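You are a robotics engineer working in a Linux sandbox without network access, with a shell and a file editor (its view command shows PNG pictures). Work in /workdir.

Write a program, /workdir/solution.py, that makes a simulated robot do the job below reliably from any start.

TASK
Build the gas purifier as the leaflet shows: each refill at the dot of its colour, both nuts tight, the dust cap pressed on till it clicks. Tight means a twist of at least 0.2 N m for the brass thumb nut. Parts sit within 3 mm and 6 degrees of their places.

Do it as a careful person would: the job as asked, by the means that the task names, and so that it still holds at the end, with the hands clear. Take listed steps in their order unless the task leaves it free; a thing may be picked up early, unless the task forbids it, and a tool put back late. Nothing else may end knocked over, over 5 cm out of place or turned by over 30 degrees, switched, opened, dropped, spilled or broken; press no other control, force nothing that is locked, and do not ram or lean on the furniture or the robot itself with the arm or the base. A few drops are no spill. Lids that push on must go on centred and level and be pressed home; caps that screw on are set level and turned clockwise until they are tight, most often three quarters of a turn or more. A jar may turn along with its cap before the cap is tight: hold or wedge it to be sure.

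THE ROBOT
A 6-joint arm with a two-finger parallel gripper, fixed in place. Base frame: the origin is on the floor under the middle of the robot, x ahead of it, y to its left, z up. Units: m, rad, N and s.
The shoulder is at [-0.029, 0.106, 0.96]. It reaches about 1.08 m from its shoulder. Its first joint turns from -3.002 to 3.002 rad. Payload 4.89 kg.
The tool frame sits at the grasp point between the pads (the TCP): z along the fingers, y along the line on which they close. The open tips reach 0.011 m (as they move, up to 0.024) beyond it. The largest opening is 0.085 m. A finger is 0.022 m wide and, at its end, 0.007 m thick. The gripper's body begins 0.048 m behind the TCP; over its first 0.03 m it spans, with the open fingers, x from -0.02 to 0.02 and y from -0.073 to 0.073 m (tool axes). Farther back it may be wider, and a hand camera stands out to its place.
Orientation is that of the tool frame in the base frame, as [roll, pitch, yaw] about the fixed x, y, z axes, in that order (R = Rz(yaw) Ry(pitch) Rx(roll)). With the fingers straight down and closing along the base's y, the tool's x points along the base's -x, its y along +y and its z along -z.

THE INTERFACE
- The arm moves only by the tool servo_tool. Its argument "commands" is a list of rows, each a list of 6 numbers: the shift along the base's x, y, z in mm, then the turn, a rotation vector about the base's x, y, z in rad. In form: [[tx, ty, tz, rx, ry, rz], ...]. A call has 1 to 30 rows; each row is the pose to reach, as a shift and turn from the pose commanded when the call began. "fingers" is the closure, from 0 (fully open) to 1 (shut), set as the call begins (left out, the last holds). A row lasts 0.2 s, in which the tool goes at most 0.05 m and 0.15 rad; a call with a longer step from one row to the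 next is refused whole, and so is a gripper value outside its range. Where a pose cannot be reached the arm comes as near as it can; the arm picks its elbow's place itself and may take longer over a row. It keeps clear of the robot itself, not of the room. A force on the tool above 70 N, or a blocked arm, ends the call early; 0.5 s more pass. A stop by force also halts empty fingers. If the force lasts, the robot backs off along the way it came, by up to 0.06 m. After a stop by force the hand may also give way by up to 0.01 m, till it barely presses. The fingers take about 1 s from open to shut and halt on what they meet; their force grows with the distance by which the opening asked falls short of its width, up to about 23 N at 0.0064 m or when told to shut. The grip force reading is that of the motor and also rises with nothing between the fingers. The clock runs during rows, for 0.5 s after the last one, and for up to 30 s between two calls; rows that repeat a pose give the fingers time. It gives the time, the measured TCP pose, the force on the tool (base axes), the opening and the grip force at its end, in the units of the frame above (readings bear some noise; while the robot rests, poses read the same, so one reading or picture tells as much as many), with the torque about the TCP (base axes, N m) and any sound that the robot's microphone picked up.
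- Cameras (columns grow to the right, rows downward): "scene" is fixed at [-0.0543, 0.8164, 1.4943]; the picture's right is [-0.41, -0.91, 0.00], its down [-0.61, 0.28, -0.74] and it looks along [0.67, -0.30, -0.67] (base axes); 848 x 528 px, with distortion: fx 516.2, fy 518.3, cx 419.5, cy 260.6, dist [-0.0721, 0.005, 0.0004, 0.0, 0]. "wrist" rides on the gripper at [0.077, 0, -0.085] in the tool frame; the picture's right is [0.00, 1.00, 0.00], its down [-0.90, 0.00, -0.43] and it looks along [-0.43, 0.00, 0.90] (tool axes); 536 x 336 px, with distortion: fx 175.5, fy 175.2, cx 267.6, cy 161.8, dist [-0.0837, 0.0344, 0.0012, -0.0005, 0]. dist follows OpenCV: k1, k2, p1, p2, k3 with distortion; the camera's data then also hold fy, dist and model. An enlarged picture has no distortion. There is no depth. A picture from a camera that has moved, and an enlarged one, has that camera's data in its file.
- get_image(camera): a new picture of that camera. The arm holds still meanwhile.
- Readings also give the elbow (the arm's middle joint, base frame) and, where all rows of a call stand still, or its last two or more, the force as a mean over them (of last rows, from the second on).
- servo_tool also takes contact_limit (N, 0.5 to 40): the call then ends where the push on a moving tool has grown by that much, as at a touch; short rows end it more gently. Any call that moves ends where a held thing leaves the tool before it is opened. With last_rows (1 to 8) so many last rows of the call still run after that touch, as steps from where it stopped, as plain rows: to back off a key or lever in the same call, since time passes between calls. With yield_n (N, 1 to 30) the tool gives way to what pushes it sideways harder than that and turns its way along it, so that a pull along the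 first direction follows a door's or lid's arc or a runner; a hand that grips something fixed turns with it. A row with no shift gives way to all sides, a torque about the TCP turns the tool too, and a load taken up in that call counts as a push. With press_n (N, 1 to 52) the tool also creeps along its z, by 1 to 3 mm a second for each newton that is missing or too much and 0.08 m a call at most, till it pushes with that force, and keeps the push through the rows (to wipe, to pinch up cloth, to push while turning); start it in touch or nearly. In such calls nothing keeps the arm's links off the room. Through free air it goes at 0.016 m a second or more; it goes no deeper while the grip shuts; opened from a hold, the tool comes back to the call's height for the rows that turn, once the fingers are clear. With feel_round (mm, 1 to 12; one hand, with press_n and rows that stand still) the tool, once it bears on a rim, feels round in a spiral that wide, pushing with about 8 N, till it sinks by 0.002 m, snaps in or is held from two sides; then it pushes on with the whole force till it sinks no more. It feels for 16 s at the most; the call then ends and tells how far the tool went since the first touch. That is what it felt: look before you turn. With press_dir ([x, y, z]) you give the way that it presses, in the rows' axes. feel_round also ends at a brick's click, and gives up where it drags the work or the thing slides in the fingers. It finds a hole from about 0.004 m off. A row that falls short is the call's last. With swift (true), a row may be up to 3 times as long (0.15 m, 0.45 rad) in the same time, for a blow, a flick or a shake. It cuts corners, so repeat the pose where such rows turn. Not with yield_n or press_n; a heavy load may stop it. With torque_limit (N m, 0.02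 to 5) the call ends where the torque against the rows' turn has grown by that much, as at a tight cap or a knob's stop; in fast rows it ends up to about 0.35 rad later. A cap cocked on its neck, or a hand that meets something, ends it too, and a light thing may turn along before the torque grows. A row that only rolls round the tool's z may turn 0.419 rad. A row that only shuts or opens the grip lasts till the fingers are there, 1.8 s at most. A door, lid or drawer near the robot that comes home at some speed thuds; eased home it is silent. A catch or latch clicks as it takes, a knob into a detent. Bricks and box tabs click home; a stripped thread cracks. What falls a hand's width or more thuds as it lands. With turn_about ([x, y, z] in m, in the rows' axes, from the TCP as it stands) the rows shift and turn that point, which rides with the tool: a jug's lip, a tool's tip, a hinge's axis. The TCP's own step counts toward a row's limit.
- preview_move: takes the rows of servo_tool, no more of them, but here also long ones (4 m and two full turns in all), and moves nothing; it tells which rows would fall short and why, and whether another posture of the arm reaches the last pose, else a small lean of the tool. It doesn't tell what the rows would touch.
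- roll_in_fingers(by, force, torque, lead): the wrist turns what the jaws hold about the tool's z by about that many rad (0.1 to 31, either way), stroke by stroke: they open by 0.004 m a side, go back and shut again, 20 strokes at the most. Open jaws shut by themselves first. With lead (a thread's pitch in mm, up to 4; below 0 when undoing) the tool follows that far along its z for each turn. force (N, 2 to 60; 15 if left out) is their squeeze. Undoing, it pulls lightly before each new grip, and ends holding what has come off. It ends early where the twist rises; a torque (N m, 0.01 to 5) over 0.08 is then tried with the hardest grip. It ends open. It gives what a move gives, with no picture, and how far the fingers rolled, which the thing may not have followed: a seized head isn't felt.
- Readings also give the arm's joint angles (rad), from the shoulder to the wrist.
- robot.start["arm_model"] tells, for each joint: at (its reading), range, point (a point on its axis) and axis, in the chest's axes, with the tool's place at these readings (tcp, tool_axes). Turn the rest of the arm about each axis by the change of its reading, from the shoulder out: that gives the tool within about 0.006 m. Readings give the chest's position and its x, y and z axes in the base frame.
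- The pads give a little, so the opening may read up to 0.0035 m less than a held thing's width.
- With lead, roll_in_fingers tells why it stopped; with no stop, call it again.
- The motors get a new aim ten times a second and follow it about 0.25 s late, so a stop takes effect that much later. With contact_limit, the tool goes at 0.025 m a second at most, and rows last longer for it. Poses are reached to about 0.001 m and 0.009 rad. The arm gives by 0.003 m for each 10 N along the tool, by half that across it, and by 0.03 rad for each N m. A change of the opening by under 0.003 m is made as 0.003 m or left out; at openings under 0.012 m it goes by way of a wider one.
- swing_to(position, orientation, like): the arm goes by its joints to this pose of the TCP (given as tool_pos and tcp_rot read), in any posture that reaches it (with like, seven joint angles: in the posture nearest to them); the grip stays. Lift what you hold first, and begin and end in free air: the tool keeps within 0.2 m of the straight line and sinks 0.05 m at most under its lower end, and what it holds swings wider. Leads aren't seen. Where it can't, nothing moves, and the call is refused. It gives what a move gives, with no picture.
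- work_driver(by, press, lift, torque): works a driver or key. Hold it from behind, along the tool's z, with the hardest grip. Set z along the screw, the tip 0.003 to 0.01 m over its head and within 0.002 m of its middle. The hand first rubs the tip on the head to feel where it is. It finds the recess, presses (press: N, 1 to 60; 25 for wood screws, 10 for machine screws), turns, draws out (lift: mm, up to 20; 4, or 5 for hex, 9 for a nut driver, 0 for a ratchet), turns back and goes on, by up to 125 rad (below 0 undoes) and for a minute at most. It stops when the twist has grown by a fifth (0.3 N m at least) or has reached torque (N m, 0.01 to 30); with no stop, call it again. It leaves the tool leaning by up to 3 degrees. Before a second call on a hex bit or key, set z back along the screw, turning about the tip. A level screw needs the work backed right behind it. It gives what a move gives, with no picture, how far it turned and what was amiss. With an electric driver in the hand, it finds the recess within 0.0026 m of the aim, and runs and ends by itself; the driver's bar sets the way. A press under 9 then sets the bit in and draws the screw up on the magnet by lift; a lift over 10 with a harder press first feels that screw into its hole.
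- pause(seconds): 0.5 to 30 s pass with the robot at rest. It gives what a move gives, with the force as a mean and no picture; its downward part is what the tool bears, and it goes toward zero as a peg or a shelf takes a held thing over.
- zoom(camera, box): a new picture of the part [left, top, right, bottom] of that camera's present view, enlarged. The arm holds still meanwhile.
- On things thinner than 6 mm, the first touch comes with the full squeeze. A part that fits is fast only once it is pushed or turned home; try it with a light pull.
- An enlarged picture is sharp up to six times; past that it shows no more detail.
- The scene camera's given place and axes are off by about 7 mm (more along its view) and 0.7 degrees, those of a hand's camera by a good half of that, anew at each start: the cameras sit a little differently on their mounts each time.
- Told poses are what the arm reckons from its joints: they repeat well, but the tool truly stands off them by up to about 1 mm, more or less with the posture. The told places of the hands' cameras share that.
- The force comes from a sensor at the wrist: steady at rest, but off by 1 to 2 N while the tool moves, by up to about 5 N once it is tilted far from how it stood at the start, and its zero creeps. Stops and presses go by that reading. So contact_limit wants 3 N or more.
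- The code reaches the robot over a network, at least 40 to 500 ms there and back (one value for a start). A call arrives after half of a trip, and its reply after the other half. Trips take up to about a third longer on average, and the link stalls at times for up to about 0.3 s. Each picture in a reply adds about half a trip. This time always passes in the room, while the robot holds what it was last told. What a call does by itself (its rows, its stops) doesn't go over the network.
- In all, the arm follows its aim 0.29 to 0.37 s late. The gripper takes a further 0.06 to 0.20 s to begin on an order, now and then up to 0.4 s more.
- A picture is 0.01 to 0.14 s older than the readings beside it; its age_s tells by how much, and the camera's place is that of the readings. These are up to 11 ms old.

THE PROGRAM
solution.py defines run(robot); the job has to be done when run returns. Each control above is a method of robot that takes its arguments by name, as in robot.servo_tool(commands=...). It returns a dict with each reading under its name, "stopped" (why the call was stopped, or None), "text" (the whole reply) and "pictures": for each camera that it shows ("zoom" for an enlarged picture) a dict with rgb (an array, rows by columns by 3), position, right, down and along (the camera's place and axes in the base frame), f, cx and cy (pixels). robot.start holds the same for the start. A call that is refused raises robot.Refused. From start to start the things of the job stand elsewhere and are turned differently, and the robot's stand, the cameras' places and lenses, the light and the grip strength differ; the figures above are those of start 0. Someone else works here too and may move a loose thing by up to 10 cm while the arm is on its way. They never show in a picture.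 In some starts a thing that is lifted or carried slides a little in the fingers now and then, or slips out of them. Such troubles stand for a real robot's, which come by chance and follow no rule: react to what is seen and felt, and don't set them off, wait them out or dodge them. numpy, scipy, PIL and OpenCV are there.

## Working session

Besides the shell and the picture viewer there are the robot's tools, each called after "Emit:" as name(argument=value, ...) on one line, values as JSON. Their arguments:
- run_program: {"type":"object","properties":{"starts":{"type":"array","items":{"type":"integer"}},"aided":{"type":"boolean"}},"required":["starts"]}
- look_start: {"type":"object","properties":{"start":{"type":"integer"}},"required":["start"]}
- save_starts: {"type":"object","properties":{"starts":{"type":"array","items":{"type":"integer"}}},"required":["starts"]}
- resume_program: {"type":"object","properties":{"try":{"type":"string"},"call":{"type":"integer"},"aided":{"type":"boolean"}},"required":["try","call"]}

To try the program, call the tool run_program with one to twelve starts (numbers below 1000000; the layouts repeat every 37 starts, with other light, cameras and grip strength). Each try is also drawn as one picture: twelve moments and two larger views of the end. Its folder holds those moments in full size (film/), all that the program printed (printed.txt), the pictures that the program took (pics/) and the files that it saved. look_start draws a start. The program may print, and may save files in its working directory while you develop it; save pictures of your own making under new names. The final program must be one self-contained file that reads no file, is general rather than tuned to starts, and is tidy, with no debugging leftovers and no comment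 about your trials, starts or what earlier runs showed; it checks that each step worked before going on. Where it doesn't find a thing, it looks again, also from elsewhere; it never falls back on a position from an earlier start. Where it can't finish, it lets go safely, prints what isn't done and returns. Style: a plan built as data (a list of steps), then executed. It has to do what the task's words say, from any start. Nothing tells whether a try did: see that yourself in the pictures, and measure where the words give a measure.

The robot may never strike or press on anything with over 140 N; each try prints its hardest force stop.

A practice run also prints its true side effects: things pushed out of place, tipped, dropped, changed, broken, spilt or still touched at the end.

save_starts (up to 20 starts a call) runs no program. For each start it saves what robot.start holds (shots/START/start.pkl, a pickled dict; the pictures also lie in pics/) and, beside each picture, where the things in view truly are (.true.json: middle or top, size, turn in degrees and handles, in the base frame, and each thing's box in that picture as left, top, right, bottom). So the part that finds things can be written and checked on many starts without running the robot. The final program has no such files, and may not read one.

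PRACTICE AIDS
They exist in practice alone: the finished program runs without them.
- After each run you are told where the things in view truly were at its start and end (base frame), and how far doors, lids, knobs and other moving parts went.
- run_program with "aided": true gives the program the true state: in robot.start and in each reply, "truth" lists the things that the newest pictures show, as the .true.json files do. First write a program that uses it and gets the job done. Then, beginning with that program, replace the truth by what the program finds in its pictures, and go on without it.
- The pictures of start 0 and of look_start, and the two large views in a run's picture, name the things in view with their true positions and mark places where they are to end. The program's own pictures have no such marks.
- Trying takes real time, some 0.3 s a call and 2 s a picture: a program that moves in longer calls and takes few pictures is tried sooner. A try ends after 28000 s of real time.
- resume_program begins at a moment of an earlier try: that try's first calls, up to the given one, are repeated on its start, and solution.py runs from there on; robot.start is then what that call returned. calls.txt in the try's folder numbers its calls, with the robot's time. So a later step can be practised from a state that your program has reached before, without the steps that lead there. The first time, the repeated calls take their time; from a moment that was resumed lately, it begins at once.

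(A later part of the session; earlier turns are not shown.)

```bash
cd /workdir && cat src/40_views.py src/45_fitting.py src/50_planning.py
```

```text
# ---------------------------------------------------------------------------------------------
# Pictures
# ---------------------------------------------------------------------------------------------

def camera_pose(picture):
    return frame(picture["position"], np.stack([picture[k] for k in ("right", "down", "along")], 1))


def pick_pixels(image, pixels):
    flat = np.ascontiguousarray(pixels.reshape(-1, 2), np.float32)
    rows = -(-len(flat) // 256)
    grid = np.resize(flat, (rows, 256, 2))
    values = cv2.remap(image, grid, None, cv2.INTER_LINEAR, borderMode=cv2.BORDER_REPLICATE)
    return values.reshape(rows * 256, -1)[:len(flat)].reshape(*pixels.shape[:-1], *image.shape[2:])


class View:
    """A picture without distortion, with the robot's pose at that time."""

    def __init__(self, camera, picture, tool, opening):
        self.camera, self.rgb, self.tool = camera, picture["rgb"], tool
        self.told, self.f = camera_pose(picture), picture["f"]
        if camera.name == "wrist":      # its place is taken from the tool's, by which the arm is steered
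            self.told[:3, 3] = tool[:3, 3] - self.told[:3, :3] @ inverse(camera.mount)[:3, 3]
        self.centre = np.array([picture["cx"], picture["cy"]])
        self.size = np.array(self.rgb.shape[1::-1])
        self.hand = hand_solids(round(opening / MM))
        self.tints = {}

    @property
    def pose(self):
        return self.told @ self.camera.pose

    @property
    def eye(self):
        return self.pose[:3, 3]

    def project(self, points):
        local = apply(inverse(self.pose), points)
        return self.centre + self.f * local[..., :2] / np.maximum(local[..., 2:], 1e-3)

    def rays(self, pixels):
        flat = (pixels - self.centre) / self.f
        return np.concatenate([flat, np.ones_like(flat[..., :1])], -1) @ self.pose[:3, :3].T

    def inside(self, pixels, border=1):
        return ((pixels >= border) & (pixels < self.size - 1 - border)).all(-1)

    def scale(self, point):
        """Pixels for each metre at that point."""
        return self.f / max(apply(inverse(self.pose), point)[2], 0.05)

    @cached_property
    def logs(self):
        return np.log(cv2.GaussianBlur(self.rgb.astype(np.float32), (0, 0), 0.8) + 12)

    @cached_property
    def colours(self):
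        """Lightness, redness and blueness, as logarithms and against the bench top."""
        red, green, blue = cv2.split(self.logs - self.camera.white.astype(np.float32))
        return green, red - green, blue - green

    def tint(self, rule):
        if rule not in self.tints:
            self.tints[rule] = rule(*self.colours).astype(np.float16)
        return self.tints[rule].astype(np.float32)

    @cached_property
    def clear(self):
        """1 where the fingers do not hide the bench."""
        mask = np.ones(self.rgb.shape[:2], np.uint8)
        for solid in self.hand[:FINGERS_AND_PALM]:
            corners = apply(self.tool, solid.corners)
            corners = corners[apply(inverse(self.pose), corners)[:, 2] > 5 * MM]
            if len(corners) > 2:
                hull = cv2.convexHull(np.clip(self.project(corners), -9999, 9999).astype(np.int32))
                cv2.fillConvexPoly(mask, hull, 0)
        return cv2.erode(mask, np.ones((9, 9), np.uint8))

    def shows(self, pixels):
        column, row = np.moveaxis(np.clip(pixels, 0, self.size - 1).astype(int), -1, 0)
        return self.inside(pixels) & (self.clear[row, column] > 0)


class Camera:
    """One of the two cameras. Its pose is how it truly sits against the place that it is told at."""

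    def __init__(self, arm, name):
        self.arm, self.name, self.lens = arm, name, arm.robot.start["pictures"][name]
        self.mount, self.size = camera_pose(self.lens), np.array(self.lens["rgb"].shape[1::-1])
        if name == "wrist":
            self.mount = inverse(arm.tool) @ self.mount
        self.pose = np.eye(4)
        self.balance(self.lens["rgb"])

    def balance(self, *pictures):
        """Takes the bright part of these pictures, which is the bench top, for white."""
        pixels = np.concatenate([rgb[::3, ::3].reshape(-1, 3) for rgb in pictures])
        self.white = np.log(np.median(pixels[pixels[:, 1] >= np.percentile(pixels[:, 1], 70)], 0) + 12.0)

    def shoot(self, points):
        """An enlarged picture that takes in the points."""
        told = self.arm.tool @ self.mount if self.name == "wrist" else self.mount
        local = apply(inverse(told @ self.pose), points)
        flat = local[:, :2] / np.maximum(local[:, 2:], 0.3 * norm(local)[:, None])
        square = np.minimum((flat ** 2).sum(1, keepdims=True), 2)
        flat *= 1 + self.lens["dist"][0] * square + self.lens["dist"][1] * square ** 2
        pixels = np.clip(flat * self.lens["f"] + [self.lens["cx"], self.lens["cy"]], 0, self.size)
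        low, high = pixels.min(0), pixels.max(0)
        return self.crop((low + high) / 2 / self.size, ((high - low) / self.size).max())

    def crop(self, middle, share):
        """An enlarged picture of that share of the field's width."""
        half = self.size * np.clip(share, 1 / 6, 0.98) / 2
        middle = np.clip(middle * self.size, half, self.size - half)
        box = np.rint(np.r_[middle - half, middle + half]).astype(int).tolist()
        return View(self, self.arm.robot.zoom(camera=self.name, box=box)["pictures"]["zoom"],
                    self.arm.tool, self.arm.opening)

    def tool_for(self, eye, side, tilt):
        """The tool's pose with the hand's camera at the eye and on that side, the fingers tilted away from it."""
        axes = axes_from(heading(side), -np.sin(tilt) * heading(side) - np.cos(tilt) * Z)
        return frame(eye - axes @ self.mount[:3, 3], axes)

# ---------------------------------------------------------------------------------------------
# Fitting a thing's edges to pictures
# ---------------------------------------------------------------------------------------------

@dataclass
class Edges:
    """Points on a thing's edges, and where a picture shows them."""
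    view: View
    thing: Thing
    points: np.ndarray
    normals: np.ndarray
    pixels: np.ndarray
    weights: np.ndarray

    def misses(self):
        shown = self.view.project(apply(self.thing.pose, self.points))
        return ((shown - self.pixels) * self.normals).sum(1)


def open_edges(view, thing, others):
    """The points and tangents of the thing's edges that nothing hides in this view."""
    eye = apply(inverse(thing.pose), view.eye)
    points, tangents = (np.concatenate(part) for part in zip(*thing.kind.edges(eye)))
    keep = view.inside(view.project(apply(thing.pose, points)), 4)
    blockers = [(thing.pose, thing.kind.solids, -0.15 * MM),
                (view.tool, view.hand[:FINGERS_AND_PALM], 1.5 * MM)]
    blockers += [(other.pose, other.kind.solids, 0.3 * MM) for other in others
                 if other is not thing and not other.kind.clear and other.near_line(thing, view.eye)]
    for pose, solids, margin in blockers:
        local, local_eye = apply(inverse(pose) @ thing.pose, points), apply(inverse(pose), view.eye)
        for solid in solids:
            keep &= ~solid.blocks(local, local_eye, margin)
    return points[keep], tangents[keep]


def find_edges(view, thing, reach, others=()):
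    """Looks across each edge of the thing, as far as the reach, for the step in the picture."""
    points, tangents = open_edges(view, thing, others)
    if len(points) < 4:
        return None
    pixels = view.project(apply(thing.pose, points))
    along = unit(view.project(apply(thing.pose, points + 0.1 * MM * tangents)) - pixels)
    normals = along[:, ::-1] * [1, -1]
    span = int(np.clip(reach * view.scale(thing.middle), 2, 40))
    steps = np.arange(-span - 2, span + 3.0)
    grid = (pixels[:, None, None] + steps[:, None, None] * normals[:, None, None]
            + np.arange(-3, 3.1, 1.5)[:, None] * along[:, None, None])
    profile = pick_pixels(view.logs, grid).mean(2) @ thing.kind.channels
    slope = norm(profile[:, 2:] - profile[:, :-2])
    inner, offsets = slope[:, 1:-1], steps[2:-2]
    peaks = (inner >= slope[:, :-2]) & (inner >= slope[:, 2:])
    best = np.argmax(peaks * np.minimum(inner, 0.25) * np.exp(-(offsets / span) ** 2), 1)
    row = np.arange(len(best))
    before, top, after = (slope[row, best + k] for k in range(3))
    offset = offsets[best] + np.clip((after - before) / (2 * (2 * top - before - after) + 1e-9), -1, 1)
    return Edges(view, thing, points, normals, pixels + offset[:, None] * normals,
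                 peaks[row, best] * ramp(top, 0.02, 0.12))


@dataclass
class Freedom:
    """How a pose may change in a fit: the spread of three shifts and of three turns about a point."""
    owner: object
    spread: tuple
    about: np.ndarray
    shift_axes: np.ndarray = field(default_factory=lambda: np.eye(3))
    turn_axes: np.ndarray = field(default_factory=lambda: np.eye(3))

    def __post_init__(self):
        self.first, self.free = self.owner.pose, np.flatnonzero(self.spread)

    def set(self, values):
        change = np.zeros(6)
        change[self.free] = values * np.take(self.spread, self.free)
        self.owner.pose = shifted(turned(self.first, turn(self.turn_axes @ change[3:]), self.about),
                                  self.shift_axes @ change[:3])


def solve(misses, freedoms, values, weigh, rounds=3):
    """Weighted least squares over the freedoms; their spreads hold what the data leave open."""
    cuts = np.cumsum([len(freedom.free) for freedom in freedoms])[:-1]

    def at(trial):
        for freedom, part in zip(freedoms, np.split(trial, cuts)):
            freedom.set(part)
        return misses()

    for _ in range(rounds):
        miss = at(values)
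        slopes = np.stack([(at(values + step) - miss) / 1e-3 for step in 1e-3 * np.eye(len(values))], 1)
        weighted = slopes.T * weigh(miss)
        values = values - np.linalg.solve(weighted @ slopes + np.eye(len(values)), weighted @ miss + values)
    at(values)
    return values


def fit(views, things, freedoms, reach, others=()):
    """Lays the things' edges on the pictures; returns the share of them that the pictures bear out."""
    values = np.zeros(sum(len(freedom.free) for freedom in freedoms))
    share = 0.0
    for span in (reach, reach, max(reach / 2, 0.8 * MM), max(reach / 4, 0.7 * MM), 0.6 * MM):
        found = [find_edges(view, thing, span, others) for view in views for thing in things]
        found = [edges for edges in found if edges]
        if not found:
            return 0.0
        weights = np.concatenate([edges.weights for edges in found])
        scales = np.concatenate([np.full(len(e.weights), e.view.scale(e.thing.middle)) for e in found])
        loose = np.maximum(0.4 * span * scales, 0.7)

        def misses():
            return np.concatenate([edges.misses() for edges in found])

        values = solve(misses, freedoms, values,
                       lambda miss: 0.3 * weights / (1 + (miss / loose) ** 2) ** 2 / loose ** 2)
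        share = float(np.mean(weights * (np.abs(misses()) < np.maximum(0.35 * MM * scales, 1.0))))
    return share



# ---------------------------------------------------------------------------------------------
# Choosing grips and ways
# ---------------------------------------------------------------------------------------------

FIELD_CORNER, FIELD_CELL = np.array([-87, -105, -222]) * MM, 3 * MM
PLAY = 5 * MM               # between each open finger and the part
AMPLE = 16 * MM             # more room than this is no better
CARRY_HEIGHT = 0.19         # above the bench top


@lru_cache(None)
def hand_field(opening_mm):
    points = FIELD_CORNER + FIELD_CELL * np.moveaxis(np.indices((74, 71, 94)), 0, -1)
    return np.min([solid.distance(points) for solid in hand_solids(opening_mm)], 0).astype(np.float32)


def hand_distance(opening, points):
    """The distance of points in the tool frame from the hand; exact up to 0.03 m."""
    cells = (points.reshape(-1, 3) - FIELD_CORNER) / FIELD_CELL
    field_ = hand_field(2 * round(opening / MM / 2))
    return ndimage.map_coordinates(field_, cells.T, order=1, mode="nearest").reshape(points.shape[:-1])


def open_width(kind):
    return kind.hold.width * MM + 2 * PLAY


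def top_grip(kind, tilt=0, higher=0, along=0):
    """The tool's pose in the part's frame, coming from its top; in degrees and mm."""
    hold = kind.hold
    axes = turn(tilt * DEG * Y) @ axes_from(X, -Z)
    pinch = np.array([along, hold.aside, hold.pinch + higher]) * MM
    return frame(pinch - (fingertip(hold.width * MM) - hold.bite * MM) * axes[:, 2], axes)


def side_grip(kind, tilt, pinch, bite):
    """The tool's pose in the part's frame, with the pads' leading corners past its axis by the bite."""
    axes = turn(tilt * DEG * Y) @ axes_from(X, -Z)
    inward = np.sign(axes[0, 2]) * X
    corner = np.array([11 * MM * np.sign(np.round(axes[:, 0] @ inward, 3)), 0, fingertip(kind.hold.width * MM)])
    return frame(pinch * Z + bite * inward - axes @ corner, axes)


def top_grips(kind):
    """Grips from the part's top, each with its cost."""
    if not kind.round:
        return [(top_grip(kind, 0, higher, along), higher + abs(along) / 8)
                for higher in (0, 2.5, 4.5, 6.5) for along in (0, 15, -15, 30, -30)]
    return [(top_grip(kind, tilt, higher * kind.hold.bite), (tilt / 12) ** 2 + 7 * higher)
            for tilt in range(-kind.hold.tilt, kind.hold.tilt + 1, 5) for higher in (0, 0.6)]


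def side_grips(kind, tilts):
    """Grips across the part's side, each with its cost; the first tilt is the best."""
    deepest, length = min(kind.hold.width / 2 - 2.5, 12) * MM, (kind.body[2] - kind.body[1]) * MM
    return [(side_grip(kind, side * tilt, kind.centre[2] + along * length, share * deepest),
             abs(tilt - tilts[0]) / 15 + 4 * abs(along) + 4 * (1 - share))
            for tilt in tilts for side in (-1, 1) for along in (0, 0.2, -0.2) for share in (1, 0.55)]


def spins(kind, pose):
    """The poses that look the same as this one."""
    ends = [pose]
    if kind.either_end:
        ends.append(pose @ frame(kind.height * Z, turn(np.pi * X)))
    if not kind.round:
        return [end @ frame(axes=turn(angle * Z)) for end in ends for angle in (0, np.pi)]
    steep = abs(pose[2, 2]) > 0.85
    first = 0 if steep else bearing(pose[2, :3])
    angles = range(0, 360, 10) if steep else [side + roll for side in (0, 180) for roll in (0, 12, -12, 24, -24)]
    return [end @ frame(axes=turn((first + angle * DEG) * Z)) for end in ends for angle in angles]


@dataclass
class Carry:
    """One grip on a part, from where it is taken to where it is let go."""
    taken: np.ndarray
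    grip: np.ndarray
    left: np.ndarray


class Bench:
    """What stands on the bench, and which poses and ways that leaves free."""

    def __init__(self, linkage, top):
        self.linkage, self.top = linkage, top
        self.things = []
        self.clutter = self.boards = self.bare = np.zeros((0, 3))

    def add(self, thing):
        """Takes the thing in, and with it the points that were seen on it."""
        def apart(points, gap):
            return points[thing.kind.distance(apply(inverse(thing.pose), points)) > gap]

        self.things.append(thing)
        self.clutter, self.boards = apart(self.clutter, 13 * MM), apart(self.boards, 0)

    def forget(self, thing):
        self.things = [other for other in self.things if other is not thing]

    def obstacles(self, but=None):
        skins = [apply(thing.pose, thing.kind.skin) for thing in self.things if thing is not but]
        return KDTree(np.concatenate([self.clutter, self.boards, *skins]))

    def loose(self, kind):
        return [thing for thing in self.things if thing.kind is kind and not thing.built_in]

    def put_first(self, part):
        self.things.sort(key=lambda thing: thing is not part)

    def put_last(self, part):
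        self.things.sort(key=lambda thing: thing is part)

    def free_places(self, part, tilt=0):
        """Poses of the part, tilted so far, on a few roomy bare spots within easy reach and near it."""
        obstacles, spots, found = self.obstacles(part).data, self.bare, []
        gaps = KDTree(obstacles[obstacles[:, 2] > self.top + 1.5 * BOARD, :2]).query(spots[:, :2])[0]
        costs = (np.maximum(0.1 - gaps, 0) + 0.08 * norm(spots - part.middle)
                 + np.maximum(np.abs(norm((spots - self.linkage.root)[:, :2]) - 0.65) - 0.15, 0))
        for spot in spots[np.argsort(costs)]:
            if len(found) < 4 and all(norm(spot - other) > 0.08 for other in found):
                found.append(spot)
        yaws = range(-60, 61, 20) if tilt else range(0, 360, 20)        # a lying part's top points to the robot
        rows = np.array([(*spot[:2], 0, bearing(self.linkage.root - spot) + yaw * DEG, tilt * DEG)
                         for spot in found for yaw in yaws])
        poses = [frame(centre - axes @ part.kind.centre, axes)
                 for centre, axes in zip(*resting_poses(part.kind, rows.reshape(-1, 5), self.top))]
        return [same for pose in poses for same in spins(part.kind, pose)] if tilt else poses

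    def way_round(self, part):
        """A carry that stands the part upright on a bare spot or, failing that, lays it down there."""
        kind = part.kind
        if not kind.round:
            return self.best_carry(part, top_grips(kind), self.free_places(part))
        return (self.best_carry(part, top_grips(kind) + side_grips(kind, (45, 35, 55, 25, 62)), self.free_places(part))
                or self.best_carry(part, side_grips(kind, (90, 75, 105, 60, 120, 45, 135)), self.free_places(part, 90)))

    def room(self, tool, opening, obstacles, beneath=0.3 * MM):
        """The room that hand and arm have in this pose; what lies farther beneath the hand is no matter."""
        hand, posture = apply(tool, hand_corners(round(opening / MM))), self.linkage.solve(tool)
        low, high = hand.min(0) - [AMPLE, AMPLE, beneath], hand.max(0) + AMPLE
        if low[2] < self.top or not posture:
            return -1.0
        near = obstacles.data[obstacles.data[:, 2] > low[2]]
        near = near[((near > low) & (near < high)).all(1)]
        arm = obstacles.query(posture[2], distance_upper_bound=LINK_RADIUS + AMPLE)[0]
        return min(hand_distance(opening, apply(inverse(tool), near)).min(initial=AMPLE),
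                   np.minimum(arm, posture[2][:, 2] - self.top).min() - LINK_RADIUS)

    def strain(self, tool, opening, obstacles, rise, limit=np.inf):
        """How cramped it is to come to this pose and to leave it, along the fingers and upward."""
        ups = np.linspace(0, rise, int(rise / (22 * MM)) + 2)[:0:-1]
        way = [tool @ frame(-back * MM * Z) for back in (0, 15, 33, 52)]
        way += [shifted(start, up * Z) for start in [tool] + way[-1:] * int(tool[2, 2] > -0.99) for up in ups]
        worst = 0
        for pose in way:
            room = self.room(pose, opening, obstacles)
            worst = max(worst, 10 * (1 - room / AMPLE) ** 2)
            if room < 1.5 * MM or worst >= limit:
                return np.inf
        return worst

    def easiest(self, part, poses, grip, obstacles, limit=np.inf, liking=lambda tool: 0):
        """Of these poses of the part in that grip, the least awkward and its cost, if that is under the limit."""
        options = [(0.1 * posture[1] ** 2 + 30 * tool[2, 1] ** 2 + liking(tool), pose) for pose in poses
                   if (tool := pose @ grip)[2, 2] < -0.45 and (posture := self.linkage.solve(tool))]
        best = None, np.inf
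        for cost, pose in sorted(options, key=lambda pair: pair[0]):
            if cost < limit:
                rise = self.top + CARRY_HEIGHT - apply(pose, part.kind.corners)[:, 2].min()
                cost += self.strain(pose @ grip, open_width(part.kind), obstacles, rise, limit - cost)
            if cost < limit:
                best, limit = (pose, cost), cost
        return best

    def best_carry(self, part, grips, places, liking=lambda tool: 0):
        """The least awkward of the grips with which the part can be taken and left at one of the places."""
        obstacles, best, limit = self.obstacles(part), None, np.inf
        for grip, cost in sorted(grips, key=lambda pair: pair[1]):
            if cost >= limit:
                break
            if hand_distance(open_width(part.kind), apply(inverse(grip), part.kind.skin)).min() < 2 * MM:
                continue
            taken, taking = self.easiest(part, spins(part.kind, part.pose), grip, obstacles, limit - cost)
            if taken is not None:
                left, leaving = self.easiest(part, places, grip, obstacles, limit - cost - taking, liking)
                if left is not None:
                    best, limit = Carry(taken, grip, left), cost + taking + leaving
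                    best.cost = limit
        return best

    def route(self, start, end, opening, load=None, grip=None):
        """Waypoints up, across and down, as low as leaves room; the load rides in the grip."""
        obstacles = self.obstacles(load)

        def lifted(tool, height):
            points = apply(tool, hand_corners(round(opening / MM)))
            if load:
                points = np.concatenate([points, apply(tool @ inverse(grip), load.kind.corners)])
            return shifted(tool, max(self.top + height - points[:, 2].min(), 0) * Z)

        def room(tool):
            gaps = load.kind.distance(apply(grip @ inverse(tool), obstacles.data)) if load else [1]
            return min(self.room(tool, opening, obstacles, 10 * MM), np.min(gaps))

        tight = [(0, None)]
        for height in CARRY_HEIGHT + np.array([0, 0.04, 0.08, 0.13, -0.04]):
            a, b = lifted(start, height), lifted(end, height)
            middle = self.linkage.blend(a, b)[0](0.5)
            outward = unit((middle[:3, 3] - self.linkage.root) * [1, 1, 0])
            for way in [a, b], *([a, shifted(middle, by * outward), b] for by in (-0.08, -0.18, 0.12)):
                tight.append((min(map(room, self.linkage.rows(way, 25 * MM, 0.2))), way))
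                if tight[-1][0] > 10 * MM:
                    return way + [end]
        way = max(tight, key=lambda pair: pair[0])[1]
        if way is None:
            raise Trouble("there is no free way for the arm")
        return way + [end]
```

```bash
cd /workdir && cat src/55_depth.py src/60_finding.py src/62_search.py src/65_scout.py
```

```text
# ---------------------------------------------------------------------------------------------
# The lie of the bench: what stands about, and where it is bare
# ---------------------------------------------------------------------------------------------

STEREO_RANGE = 176          # pixels
BOARD = 8 * MM              # the thickness of the dark boards


class Chart:
    """A level grid of cells, about the origin of a frame on the bench top."""

    def __init__(self, pose, half, cell=2.5 * MM):
        self.size = (2 * np.array(half) / cell).astype(int)
        self.cell, self.pose = cell, pose @ frame([-half[0], -half[1], 0])

    def point(self, row, column, height=0.0):
        return apply(self.pose, np.stack([column * self.cell, row * self.cell, height + 0 * row], -1))

    def layers(self, views, image_of, height):
        """Each view's image as it falls on the grid at that height, and where it does."""
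        found = []
        for view in views:
            origin, across, down = apply(inverse(view.pose), self.point(*np.array([(0, 0, 1), (0, 1, 0)]), height))
            lens = np.array([[view.f, 0, view.centre[0]], [0, view.f, view.centre[1]], [0, 0, 1]])
            warp = lens @ np.stack([across - origin, down - origin, origin], 1)
            found.append([cv2.warpPerspective(image, warp, tuple(self.size), flags=cv2.WARP_INVERSE_MAP | 1)
                          for image in (image_of(view), view.clear.astype(np.float32))])
        return np.array(found).swapaxes(0, 1)

    def agreed(self, views, image_of, height):
        """What the views agree on at that height: their mean, less half their scatter."""
        values, shown = self.layers(views, image_of, height)
        count = shown.sum(0)
        mean = (values * shown).sum(0) / np.maximum(count, 1)
        scatter = np.sqrt(((values - mean) ** 2 * shown).sum(0) / np.maximum(count, 1))
        return (mean - 0.5 * scatter) * (count > min(len(views), 2) - 0.1)


def fine_detail(view):
    bright = np.exp(view.colours[0])
    return bright - cv2.GaussianBlur(bright, (0, 0), 4)


def stereo(left, right):
    """Points on the patterned surfaces that two views from side by side agree on."""
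    baseline = right.eye - left.eye
    axes = axes_from(baseline, unit(cross(baseline, left.pose[:3, 1])))
    column, row = np.meshgrid(np.arange(left.size[0] + STEREO_RANGE), np.arange(left.size[1]))
    flat = (np.stack([column - STEREO_RANGE, row], -1) - left.centre) / left.f
    rays = np.concatenate([flat, np.ones_like(flat[..., :1])], -1) @ axes.T
    details, shown = [], []
    for view in left, right:
        pixels = view.project(view.eye + rays)
        shown.append(view.shows(pixels))
        details.append(pick_pixels(fine_detail(view), pixels) * shown[-1])
    matcher = cv2.StereoSGBM_create(16, STEREO_RANGE - 16, 7, 400, 3200, 1, 63, 15, 60, 1)
    shift = matcher.compute(*(np.clip(128 + 500 * detail, 0, 255).astype(np.uint8) for detail in details)) / 16
    patterned = cv2.blur(np.abs(cv2.Sobel(details[0], -1, 1, 0)), (7, 7)) > 0.05
    good = (shift > 16) & patterned & shown[0] & shown[1][row, np.maximum(column - shift, 0).astype(int)]
    return left.eye + rays[good] * (left.f * norm(baseline) / shift[good])[:, None]


def find_clutter(views, zone):
    """Points on all that stands up from the bench, where two pairs in a row of views agree."""
    cell, corner, shape = 6 * MM, np.array([-0.72, -0.3, 16 * MM]), (240, 130, 46)
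    filled, backed = np.zeros(shape, bool), np.zeros(shape, np.uint8)
    for left, right in zip(views, views[1:]):
        cells = np.floor((apply(inverse(zone), stereo(left, right)) - corner) / cell).astype(int)
        counts = np.zeros(shape, np.uint16)
        np.add.at(counts, tuple(cells[((cells >= 0) & (cells < shape)).all(1)].T), 1)
        filled |= counts > 2
        backed += ndimage.binary_dilation(counts > 2)
    labels = ndimage.label(filled & (backed > 1), np.ones((3, 3, 3)))[0]
    solid = (labels > 0) & (np.bincount(labels.ravel())[labels] >= 8)
    return apply(zone, corner + (np.argwhere(solid) + 0.5) * cell)


def find_boards(views, chart):
    """Points on the tops of the dark boards."""
    dark = chart.agreed(views, lambda view: ramp(view.colours[0], -0.45, -0.6), BOARD) > 0.6
    rows, columns = np.nonzero(ndimage.binary_opening(dark, iterations=3)[::2, ::2])
    return chart.point(2 * rows, 2 * columns, BOARD)


def find_bare(views, chart):
    """Points on the bench top around which the views show nothing but its speckle."""
    details, shown = chart.layers(views, fine_detail, 0)
    lights = chart.layers(views, lambda view: view.colours[0], 0)[0]
    bare = np.zeros(details.shape[1:], bool)
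    for k in range(len(views) - 1):
        a, b = details[k:k + 2]
        ab, aa, bb = (cv2.GaussianBlur(product, (0, 0), 3) for product in (a * b, a * a, b * b))
        bare |= ((ab > 0.25 * (aa + bb)) & (aa < 0.05 ** 2) & (shown[k:k + 2].min(0) > 0.9)
                 & (lights[k:k + 2].min(0) > -0.45))
    width = ndimage.distance_transform_edt(np.pad(ndimage.binary_closing(bare, iterations=3), 1))[1:-1, 1:-1]
    rows, columns = np.nonzero(width[::4, ::4] * chart.cell > 35 * MM)
    return chart.point(4 * rows, 4 * columns)


# ---------------------------------------------------------------------------------------------
# Finding things in pictures
# ---------------------------------------------------------------------------------------------

def blobs(view, rule):
    """The middles of the patches of a tint."""
    _, _, sizes, middles = cv2.connectedComponentsWithStats((view.tint(rule) > 0.4).astype(np.uint8))
    return middles[1:][sizes[1:, cv2.CC_STAT_AREA] >= 10]


def dots_shown(view, pose):
    """How plainly the view shows each of the base's three dots, from 0 to 1."""
    rings = np.stack([circle(np.zeros(3), radius * MM, 12)[0] for radius in (3.5, 10.5)])
    pixels = view.project(apply(pose, DOTS[:, None, None] + rings))
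    images = view.tint(BLUE), view.tint(GREEN), -view.colours[0] / 0.7
    steps = [np.subtract(*np.median(pick_pixels(image, dot), 1)) for image, dot in zip(images, pixels)]
    return np.clip(steps, 0, 1) * view.shows(pixels[:, 0]).all(1)


def sight_base(view):
    """The base's pose by its row of dots, whose spacing tells how far off they are; None if not in view."""
    best, found = 0.4, None
    for blue in view.rays(blobs(view, BLUE)):
        for green in view.rays(blobs(view, GREEN)):
            if max(blue[2], green[2]) > -0.2:
                continue
            step = green / -green[2] - blue / -blue[2]
            drop = norm(DOTS[1] - DOTS[0]) / (norm(step) + 1e-9)
            pose = frame(view.eye + drop * green / -green[2] - DOTS[1], axes_from(step, Z))
            if 0.6 < pose[2, 3] < 0.9 and dots_shown(view, pose).min() > best:
                best, found = dots_shown(view, pose).min(), pose
    return found


def outline(kind, centres, axes, eye):
    """Points a little inside and a little outside the tinted body's outline, for many poses at once."""
    radius, half = kind.body[0] * MM, (kind.body[2] - kind.body[1]) / 2 * MM
    sight = unit(centres - eye)
    side = unit(cross(axes, sight) + 1e-6)
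    along = cross(sight, side)
    angle = np.linspace(0, 2 * np.pi, 14, False) + np.pi / 14
    rungs = np.linspace(-0.8, 0.8, int(half / (9 * MM)))
    cos = np.r_[np.cos(angle), 0 * rungs, 0 * rungs][:, None]
    sin = np.r_[np.sin(angle), np.ones_like(rungs), -np.ones_like(rungs)][:, None]
    ends = np.r_[np.sign(np.cos(angle)), rungs, rungs][:, None]
    squash = np.abs((axes * sight).sum(1))[:, None, None] * kind.round
    spine = centres[:, None] + half * ends * axes[:, None]
    border = spine + radius * (squash * cos * along[:, None] + sin * side[:, None])
    outward = unit(cos * along[:, None] + squash * sin * side[:, None] + (cos == 0) * sin * side[:, None])
    inside = [border - 2.5 * MM * outward]
    if kind is not RING:
        inside.append(0.5 * inside[0] + 0.5 * (0.3 * centres[:, None] + 0.7 * spine))
    return np.concatenate(inside, 1), border + 3 * MM * outward - kind.skirt * MM * (ends == -1) * axes[:, None]


def contrast(kind, views, centres, axes):
    """By how much the tint inside the outline exceeds that around it, as a mean over the views."""
    total, count = np.zeros(len(centres)), np.zeros(len(centres))
    for view in views:
        means, weight = [], 1
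        for points in outline(kind, centres, axes, view.eye):
            pixels = view.project(points)
            shown = view.shows(pixels)
            means.append((pick_pixels(view.tint(kind.tint), pixels) * shown).sum(1) / (shown.sum(1) + 1e-6))
            weight = weight * ramp(shown.mean(1), 0.3, 0.9)
        total, count = total + weight * (means[0] - means[1]), count + weight
    return total / np.maximum(count, min(len(views), 2) * 0.6)


def resting_poses(kind, values, top):
    """Centres and axes for rows of (x, y, height of the lowest point, heading, tilt)."""
    axes = Rotation.from_euler("yz", values[:, [4, 3]]).as_matrix()
    sunk = (axes[:, 2] @ (kind.corners - kind.centre).T).min(1)
    return np.c_[values[:, :2], top + values[:, 2] - sunk], axes


def climb(kind, views, start, spread, top, highest):
    """Hill climbing on the contrast, by random tries that gather where the best ones lay."""
    chance, mean, shape = np.random.default_rng(0), np.array(start, float), np.diag(spread)
    for _ in range(3 * np.count_nonzero(spread) - 3):
        tries = mean + chance.normal(size=(70, len(shape))) @ shape
        tries[:, 2] = np.clip(tries[:, 2], 0, highest)
        centres, axes = resting_poses(kind, tries, top)
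        scores = contrast(kind, views, centres, axes @ kind.axis)
        best = np.argsort(-scores)[:10]
        shape = np.r_[0.55 * shape, 0.27 * (tries[best] - mean)]
        mean = tries[best].mean(0)
    centres, axes = resting_poses(kind, mean[None], top)
    return scores[best].mean(), frame(centres[0] - axes[0] @ kind.centre, axes[0])


def guesses(kind, views, seed, top, highest, standing):
    """Poses near the seed that explain the tint: (contrast, pose, whether it rests flat)."""
    reach = 0.2 * min(kind.extent, 60 * MM) + 2 * MM

    def search(tilt, leeway, ceiling, headings):
        starts = np.array([(*seed[:2], ceiling / 2, yaw * DEG, tilt * DEG) for yaw in headings])
        centres, axes = resting_poses(kind, starts, top)
        start = starts[np.argmax(contrast(kind, views, centres, axes @ kind.axis))]
        swivel = 0 if len(headings) == 1 else 0.2 if kind.round else 0.06
        spread = (reach, reach, ceiling / 3, swivel, leeway)
        return *climb(kind, views, start, spread, top, ceiling), not leeway

    around, low = range(0, 360, 15), highest - 6 * MM
    if not kind.round:
        return [search(0, 0.02, highest, around)] * standing
    if standing:
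        return [search(0, 0, highest, [0])]
    found = [search(90, 0, low, around), search(60 if kind.height > 0.05 else 25, 0.3, low, around)]
    for score, pose, flat in found[:]:
        over = turned(pose, turn(np.pi * pose[:3, 1]), apply(pose, kind.centre))
        if not kind.either_end and apply(over, kind.corners)[:, 2].min() > top - 4 * MM:
            found.append((score, over, flat))
    return found


def seeds(kind, views, chart, highest):
    """Points where the views agree on a patch of the kind's tint, the plainest first."""
    radius = kind.body[0] * MM
    heights = np.arange(min(radius, kind.centre[2]), kind.centre[2] + highest, 12 * MM)
    maps = []
    for height in heights:
        agreed = chart.agreed(views, lambda view: view.tint(kind.tint), height)
        width = (radius if kind.round else 3 * radius) / chart.cell
        maps.append(cv2.GaussianBlur(agreed, (0, 0), 0.7 * width) - cv2.GaussianBlur(agreed, (0, 0), 1.6 * width))
    best, level = np.max(maps, 0), np.argmax(maps, 0)
    rows, columns = np.nonzero((best == ndimage.maximum_filter(best, int(2 * width) + 1)) & (best > 0.03))
    order = np.argsort(-best[rows, columns])
    return chart.point(rows, columns, heights[level[rows, columns]])[order]


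def sharpen(thing, views, others, flat, shift=3 * MM, lift=3 * MM, tilt=0.08):
    """Fits a thing's edges; returns the share of them that is borne out. Flat things keep their tilt."""
    if not thing.kind.round:
        turns, axes = (tilt / 4, tilt / 4, 0.04), thing.pose[:3, :3]
    elif flat:
        turns, axes = (0, 0, tilt * (abs(thing.pose[2, 2]) < 0.5)), np.eye(3)
    else:
        turns, axes = (tilt, tilt, 0), thing.pose[:3, :3]
    freedom = Freedom(thing, (shift, shift, lift, *turns), thing.middle, turn_axes=axes)
    return fit(views, [thing], [freedom], 2.5 * MM, others)


def overlap(a, b):
    return a.kind.distance(apply(inverse(a.pose) @ b.pose, 0.7 * b.kind.skin + 0.3 * b.kind.middle)).min() < 0


def rate(thing, views):
    kind = thing.kind
    return contrast(kind, views, apply(thing.pose, kind.centre)[None], (thing.pose[:3, :3] @ kind.axis)[None])[0]


def identify(kind, views, seed, known, top, highest):
    """The likeliest thing of the kind near the seed, and how sure it is: contrast and edges, up to 1 each."""
    best, least = (0.0, None), 0.25
    for standing in True, False:
        options = guesses(kind, views, seed, top, highest, standing) if best[0] < 1.6 else []
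        least = max([least, *(option[0] - 0.2 for option in options)])
        for score, pose, flat in options:
            if score >= least:
                thing = Thing(kind, pose)
                share = [sharpen(thing, views, known, flat) for _ in range(1 if flat else 3)][-1]
                sunk = max(top - thing.corners[:, 2].min() - 2 * MM, 0)
                sureness = rate(thing, views) + share - 0.15 * (kind.round and not flat) - 30 * sunk
                thing.note = (round(score, 2), round(share, 2), flat)
                best = max(best, (sureness, thing), key=lambda pair: pair[0])
    return best


def find_parts(kind, count, views, chart, known, highest=18 * MM):
    """Things of the kind that are none of the known ones, the surest first, with how sure they are."""
    found = []
    fresh = [seed for seed in seeds(kind, views, chart, highest)
             if all(thing.kind.distance(apply(inverse(thing.pose), seed)) > 4 * MM for thing in known)]
    for seed in fresh[:count + 4]:
        near = [view for view in views if view.shows(view.project(seed))]
        sureness, thing = identify(kind, near, seed, known, chart.pose[2, 3], highest)
        if sureness > 0.7 and not any(overlap(other, thing) for other in known):
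            rivals = [pair for pair in found if overlap(pair[1], thing)]
            if all(sureness > pair[0] for pair in rivals):
                found = [pair for pair in found if pair not in rivals] + [(sureness, thing)]
        if sum(pair[0] > 1.3 for pair in found) >= count:
            break
    return sorted(found, key=lambda pair: -pair[0])


# ---------------------------------------------------------------------------------------------
# Looking over the bench
# ---------------------------------------------------------------------------------------------

STOCK = ((BAR, 1), (RING, 3), (CAP, 1), (NUT, 2), (FRIT, 3), *((kind, 1) for kind in REFILLS), (HEAD, 3), (SLEEVE, 3))
SWEEP_HEIGHT, LOOK_HEIGHT = 0.42, 0.30
NEAR, FAR = 25 * MM, 130 * MM       # how far around its last place a thing is sought


def padded(points, by):
    return np.concatenate([points + by * step for step in (X, -X, Y, -Y)])


class Scout:
    """Finds the base and the parts, and takes the arm about among them."""

    def __init__(self, robot):
        self.robot, self.arm = robot, Arm(robot)
        self.wrist, self.scene = Camera(self.arm, "wrist"), Camera(self.arm, "scene")
        self.bench = self.base = None
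        self.load = self.grip = None        # the part in the fingers, and the tool's pose in its frame

    def go(self, *way, **options):
        stopped = self.arm.move(*way, **options)
        if stopped:
            raise Trouble(stopped)

    def travel(self, tool, opening=None):
        self.go(*self.bench.route(self.arm.tool, tool, max(self.arm.opening, opening or 0), self.load, self.grip),
                opening=opening)

    def zone(self, point):
        """A frame at the point whose y leads away from the robot."""
        return frame(point, axes_from(cross(point - self.arm.linkage.root, Z), Z))

    def station(self, zone, eye, tilt):
        """The tool's pose with its camera at a place in the zone, on the robot's side."""
        return self.wrist.tool_for(apply(zone, eye), bearing(-zone[:3, 1]), tilt)

    def rise_to(self, tool):
        """Goes to a pose high over the bench, and never lower on the way than it is."""
        self.go(shifted(self.arm.tool, max(tool[2, 3] - self.arm.tool[2, 3], 0) * Z), tool, rest=2)

    def sightings(self):
        """Pictures in which to seek the base: the scene camera's, then the hand's from along the bench."""
        tiles = [np.array([x, y]) for y in (0.5, 0.75, 0.25) for x in (0.5, 0.25, 0.75)]
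        yield self.scene.crop(tiles[0], 1)
        for tile in tiles:
            yield self.scene.crop(tile, 0.5)
        root = self.arm.linkage.root
        ahead = bearing(apply(self.scene.mount, Z) - root)
        for aside in (0, 25, -25, 50, -50):
            zone = self.zone(root + 0.7 * heading(ahead + aside * DEG))
            self.rise_to(self.station(zone, (0, -0.08, 0.22), 0))
            for tile in tiles[0], tiles[6]:
                view = self.wrist.crop(tile, 0.5)
                self.wrist.balance(view.rgb)
                yield view

    def calibrate(self, base):
        """Finds how the hand's camera sits and just where the base stands; tells whether five views agree on it."""
        self.base, self.wrist.pose, dot = base, np.eye(4), apply(base.pose, DOTS[1])
        home = bearing(self.arm.linkage.root - dot)
        tools = [frame(dot + 0.24 * Z, axes_from(heading(home + side * DEG), -Z)) for side in (110, 0, -110)]
        for side, lean in (home - 60 * DEG, 40 * DEG), (home + 40 * DEG, -2 * DEG):
            eye = dot + 0.36 * (np.sin(lean) * heading(side) + np.cos(lean) * Z)
            tools.append(self.wrist.tool_for(eye, side, lean - 25 * DEG))
        self.rise_to(tools[0])
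        view = self.wrist.shoot(padded(apply(base.pose, DOTS), 0.09))
        self.wrist.balance(view.rgb)
        pose = sight_base(view)
        log("first", pose is not None, view=view)
        base.pose = base.pose if pose is None else pose
        views = []
        for tool in tools:
            self.go(tool, rest=2)
            views.append(self.wrist.shoot(padded(apply(base.pose, DOTS), 25 * MM)))
            log("calview", view=views[-1])
        seen = [(view, view.project(apply(pose, DOTS[:2])))
                for view, pose in zip(views, map(sight_base, views)) if pose is not None]
        if len(seen) < 2:
            return False

        def freedoms():
            return [Freedom(self.wrist, (0.005,) * 3 + (0.01,) * 3, np.zeros(3)),
                    Freedom(base, (0.02, 0.02, 0.02, 0, 0, 0.1), base.middle)]

        solve(lambda: np.concatenate([(view.project(apply(base.pose, DOTS[:2])) - at).ravel() for view, at in seen]),
              freedoms(), np.zeros(10), lambda miss: 1 / (1 + (miss / 5) ** 2), 6)
        share = fit(views, [base], freedoms(), 1.5 * MM)
        log("cal", share, base.pose[2, 3] / MM, self.wrist.pose[:3, 3] / MM, turn_vector(self.wrist.pose[:3, :3]) / MM, view=views[0], things=[base])
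        return share > 0.7

    def sweep(self, highest=18 * MM):
        """Looks along the bench in two rows, and maps what stands on it and all the loose parts."""
        bench, near, far = self.bench, [], []
        zone = self.zone(np.r_[self.base.middle[:2], bench.top])
        self.rise_to(self.station(zone, (-0.4, -0.16, SWEEP_HEIGHT), 0))
        for along in np.linspace(-0.4, 0.4, 5):
            self.go(self.station(zone, (along, -0.16, SWEEP_HEIGHT), 0))
            near.append(self.wrist.crop(np.array([0.5, 0.31]), 0.6))
            log("near", view=near[-1])
        for along in np.linspace(0.44, -0.44, 9):
            self.go(self.station(zone, (along, -0.06, SWEEP_HEIGHT), 18 * DEG))
            far.append(self.wrist.crop(np.array([0.5, 0.38]), 0.55))
            log("far", view=far[-1])
        views, chart = near + far, Chart(zone, (0.62, 0.33))
        self.wrist.balance(*(view.rgb for view in views))
        bench.clutter, bench.boards, bench.bare = find_clutter(far, zone), find_boards(views, chart), find_bare(views, chart)
        fixed, bench.things = [thing for thing in bench.things if thing.built_in], []
        for thing in fixed:
            bench.add(thing)
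        for kind, count in STOCK:
            count -= sum(thing.kind is kind for thing in fixed)
            for sureness, thing in find_parts(kind, count, views, chart, bench.things, highest)[:count]:
                log("found", kind.name, sureness, thing.middle / MM, np.arccos(thing.pose[2, 2]) / DEG)
                bench.add(thing)
        bench.things.sort(key=lambda thing: (not thing.upright, norm(thing.middle - bench.linkage.root)))

    def survey(self):
        for view in self.sightings():
            pose = sight_base(view)
            log("sight", pose is not None, view=view)
            if pose is not None and self.calibrate(Thing(BASE, pose, built_in=True)):
                self.bench = Bench(self.arm.linkage, self.base.pose[2, 3])
                self.bench.add(self.base)
                return self.sweep()
        raise Trouble("the base is nowhere to be seen")

    def see_base(self, margin=15 * MM):
        """Takes up where the base stands now, with all that is built on it; tells whether its dots were seen."""
        before = self.base.pose
        view = self.wrist.shoot(padded(apply(before, DOTS), margin))
        if self.load:
            self.load.pose = self.arm.tool @ inverse(self.grip)
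        for pose in before, sight_base(view):
            if pose is None:
                continue
            ray = view.eye - apply(pose, DOTS[1])
            base = Thing(BASE, shifted(pose, ray * (self.bench.top - pose[2, 3]) / ray[2]))
            freedom = Freedom(base, (3 * MM, 3 * MM, 0.5 * MM, 0, 0, 0.03), base.middle)
            share = fit([view], [base], [freedom], 2.5 * MM, [t for t in self.bench.things if t is not self.base])
            log("base", share, dots_shown(view, base.pose), (inverse(before) @ base.pose)[:3, 3] / MM, bearing((inverse(before) @ base.pose)[:3, 0]) / MM, view=view, things=[base])
            if share > 0.6 and np.median(dots_shown(view, base.pose)) > 0.4:
                for thing in self.bench.things:
                    if thing.built_in:
                        thing.pose = base.pose @ inverse(before) @ thing.pose
                return True
        return False

    def follow_base(self):
        """Makes sure of the base; where it is not seen from here, looks from higher up and from other sides."""
        if self.see_base():
            return
        dot = apply(self.base.pose, DOTS[1])
        for aside in (0, 50, -50, 110, -110):
            side = bearing(-self.base.pose[:3, 1]) + aside * DEG
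            tool = self.wrist.tool_for(dot + 0.44 * Z + 0.1 * heading(side), side, 0)
            if self.bench.room(tool, self.arm.opening, self.bench.obstacles(self.load), AMPLE) >= AMPLE:
                self.travel(tool)
                if self.see_base(FAR) and self.see_base():
                    return
        raise Trouble("the base is not to be seen")

    def look_round(self, points):
        """Three pictures of the points, from well apart."""
        middle, views, obstacles = points.mean(0), [], self.bench.obstacles()
        zone = self.zone(np.r_[middle[:2], self.bench.top])
        first = np.sign(apply(inverse(zone), self.arm.tool[:3, 3])[0]) or 1
        for aside, back in (0.11 * first, 0.02), (0, 0.17), (-0.11 * first, 0.02):
            height = max(LOOK_HEIGHT, middle[2] - self.bench.top + 0.2)
            tools = (self.station(zone, (aside, -back - more, height + up),
                                  max(np.arctan((back + more) / (height + up)) - 12 * DEG, 0))
                     for up in (0, 0.08) for more in (0, 0.05, -0.05, 0.1, -0.1, 0.15, 0.2))
            tool = next((t for t in tools if self.bench.room(t, FULL_OPENING, obstacles, AMPLE) >= AMPLE), None)
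            if tool is not None:
                self.travel(tool, FULL_OPENING)
                views.append(self.wrist.shoot(points))
                log("round", view=views[-1])
        return views

    def seek(self, part, margin):
        """The part as it is now seen within the margin of its place on the map, which it replaces; or None."""
        kind, bench, radius = part.kind, self.bench, part.kind.extent + margin
        views = self.look_round(padded(part.corners, margin))
        bench.forget(part)
        low = part.corners[:, 2].min()
        floor = low - 9 * MM if margin == NEAR and low > bench.top + 20 * MM else bench.top
        chart = Chart(frame(np.r_[part.middle[:2], floor]), (radius, radius))
        for sureness, thing in (find_parts(kind, 1, views, chart, bench.things) if len(views) > 1 else []):
            log("seek", kind.name, sureness, thing.note, (thing.middle - part.middle) / MM, (thing.corners[:, 2].min() - bench.top) / MM, np.arccos(thing.pose[2, 2]) / DEG, view=views[1], things=[thing])
            bench.add(thing)
            bench.put_first(thing)
            return thing
        log("seek", kind.name, "not found")
        return None

    def locate(self, kind, doubts):
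        """A loose part of the kind, freshly seen from close by. The more doubts, the wider the first look."""
        for highest in (18 * MM, 36 * MM, None):
            for known in self.bench.loose(kind) if doubts < 2 else []:
                part = None if doubts else self.seek(known, NEAR)
                if not part and (part := self.seek(known, FAR)):
                    part = self.seek(part, NEAR)
                if part:
                    return part
            if highest:
                self.sweep(36 * MM if doubts > 2 else highest)
                doubts = 0
        raise Trouble(f"no loose {kind.name} is to be seen")
```

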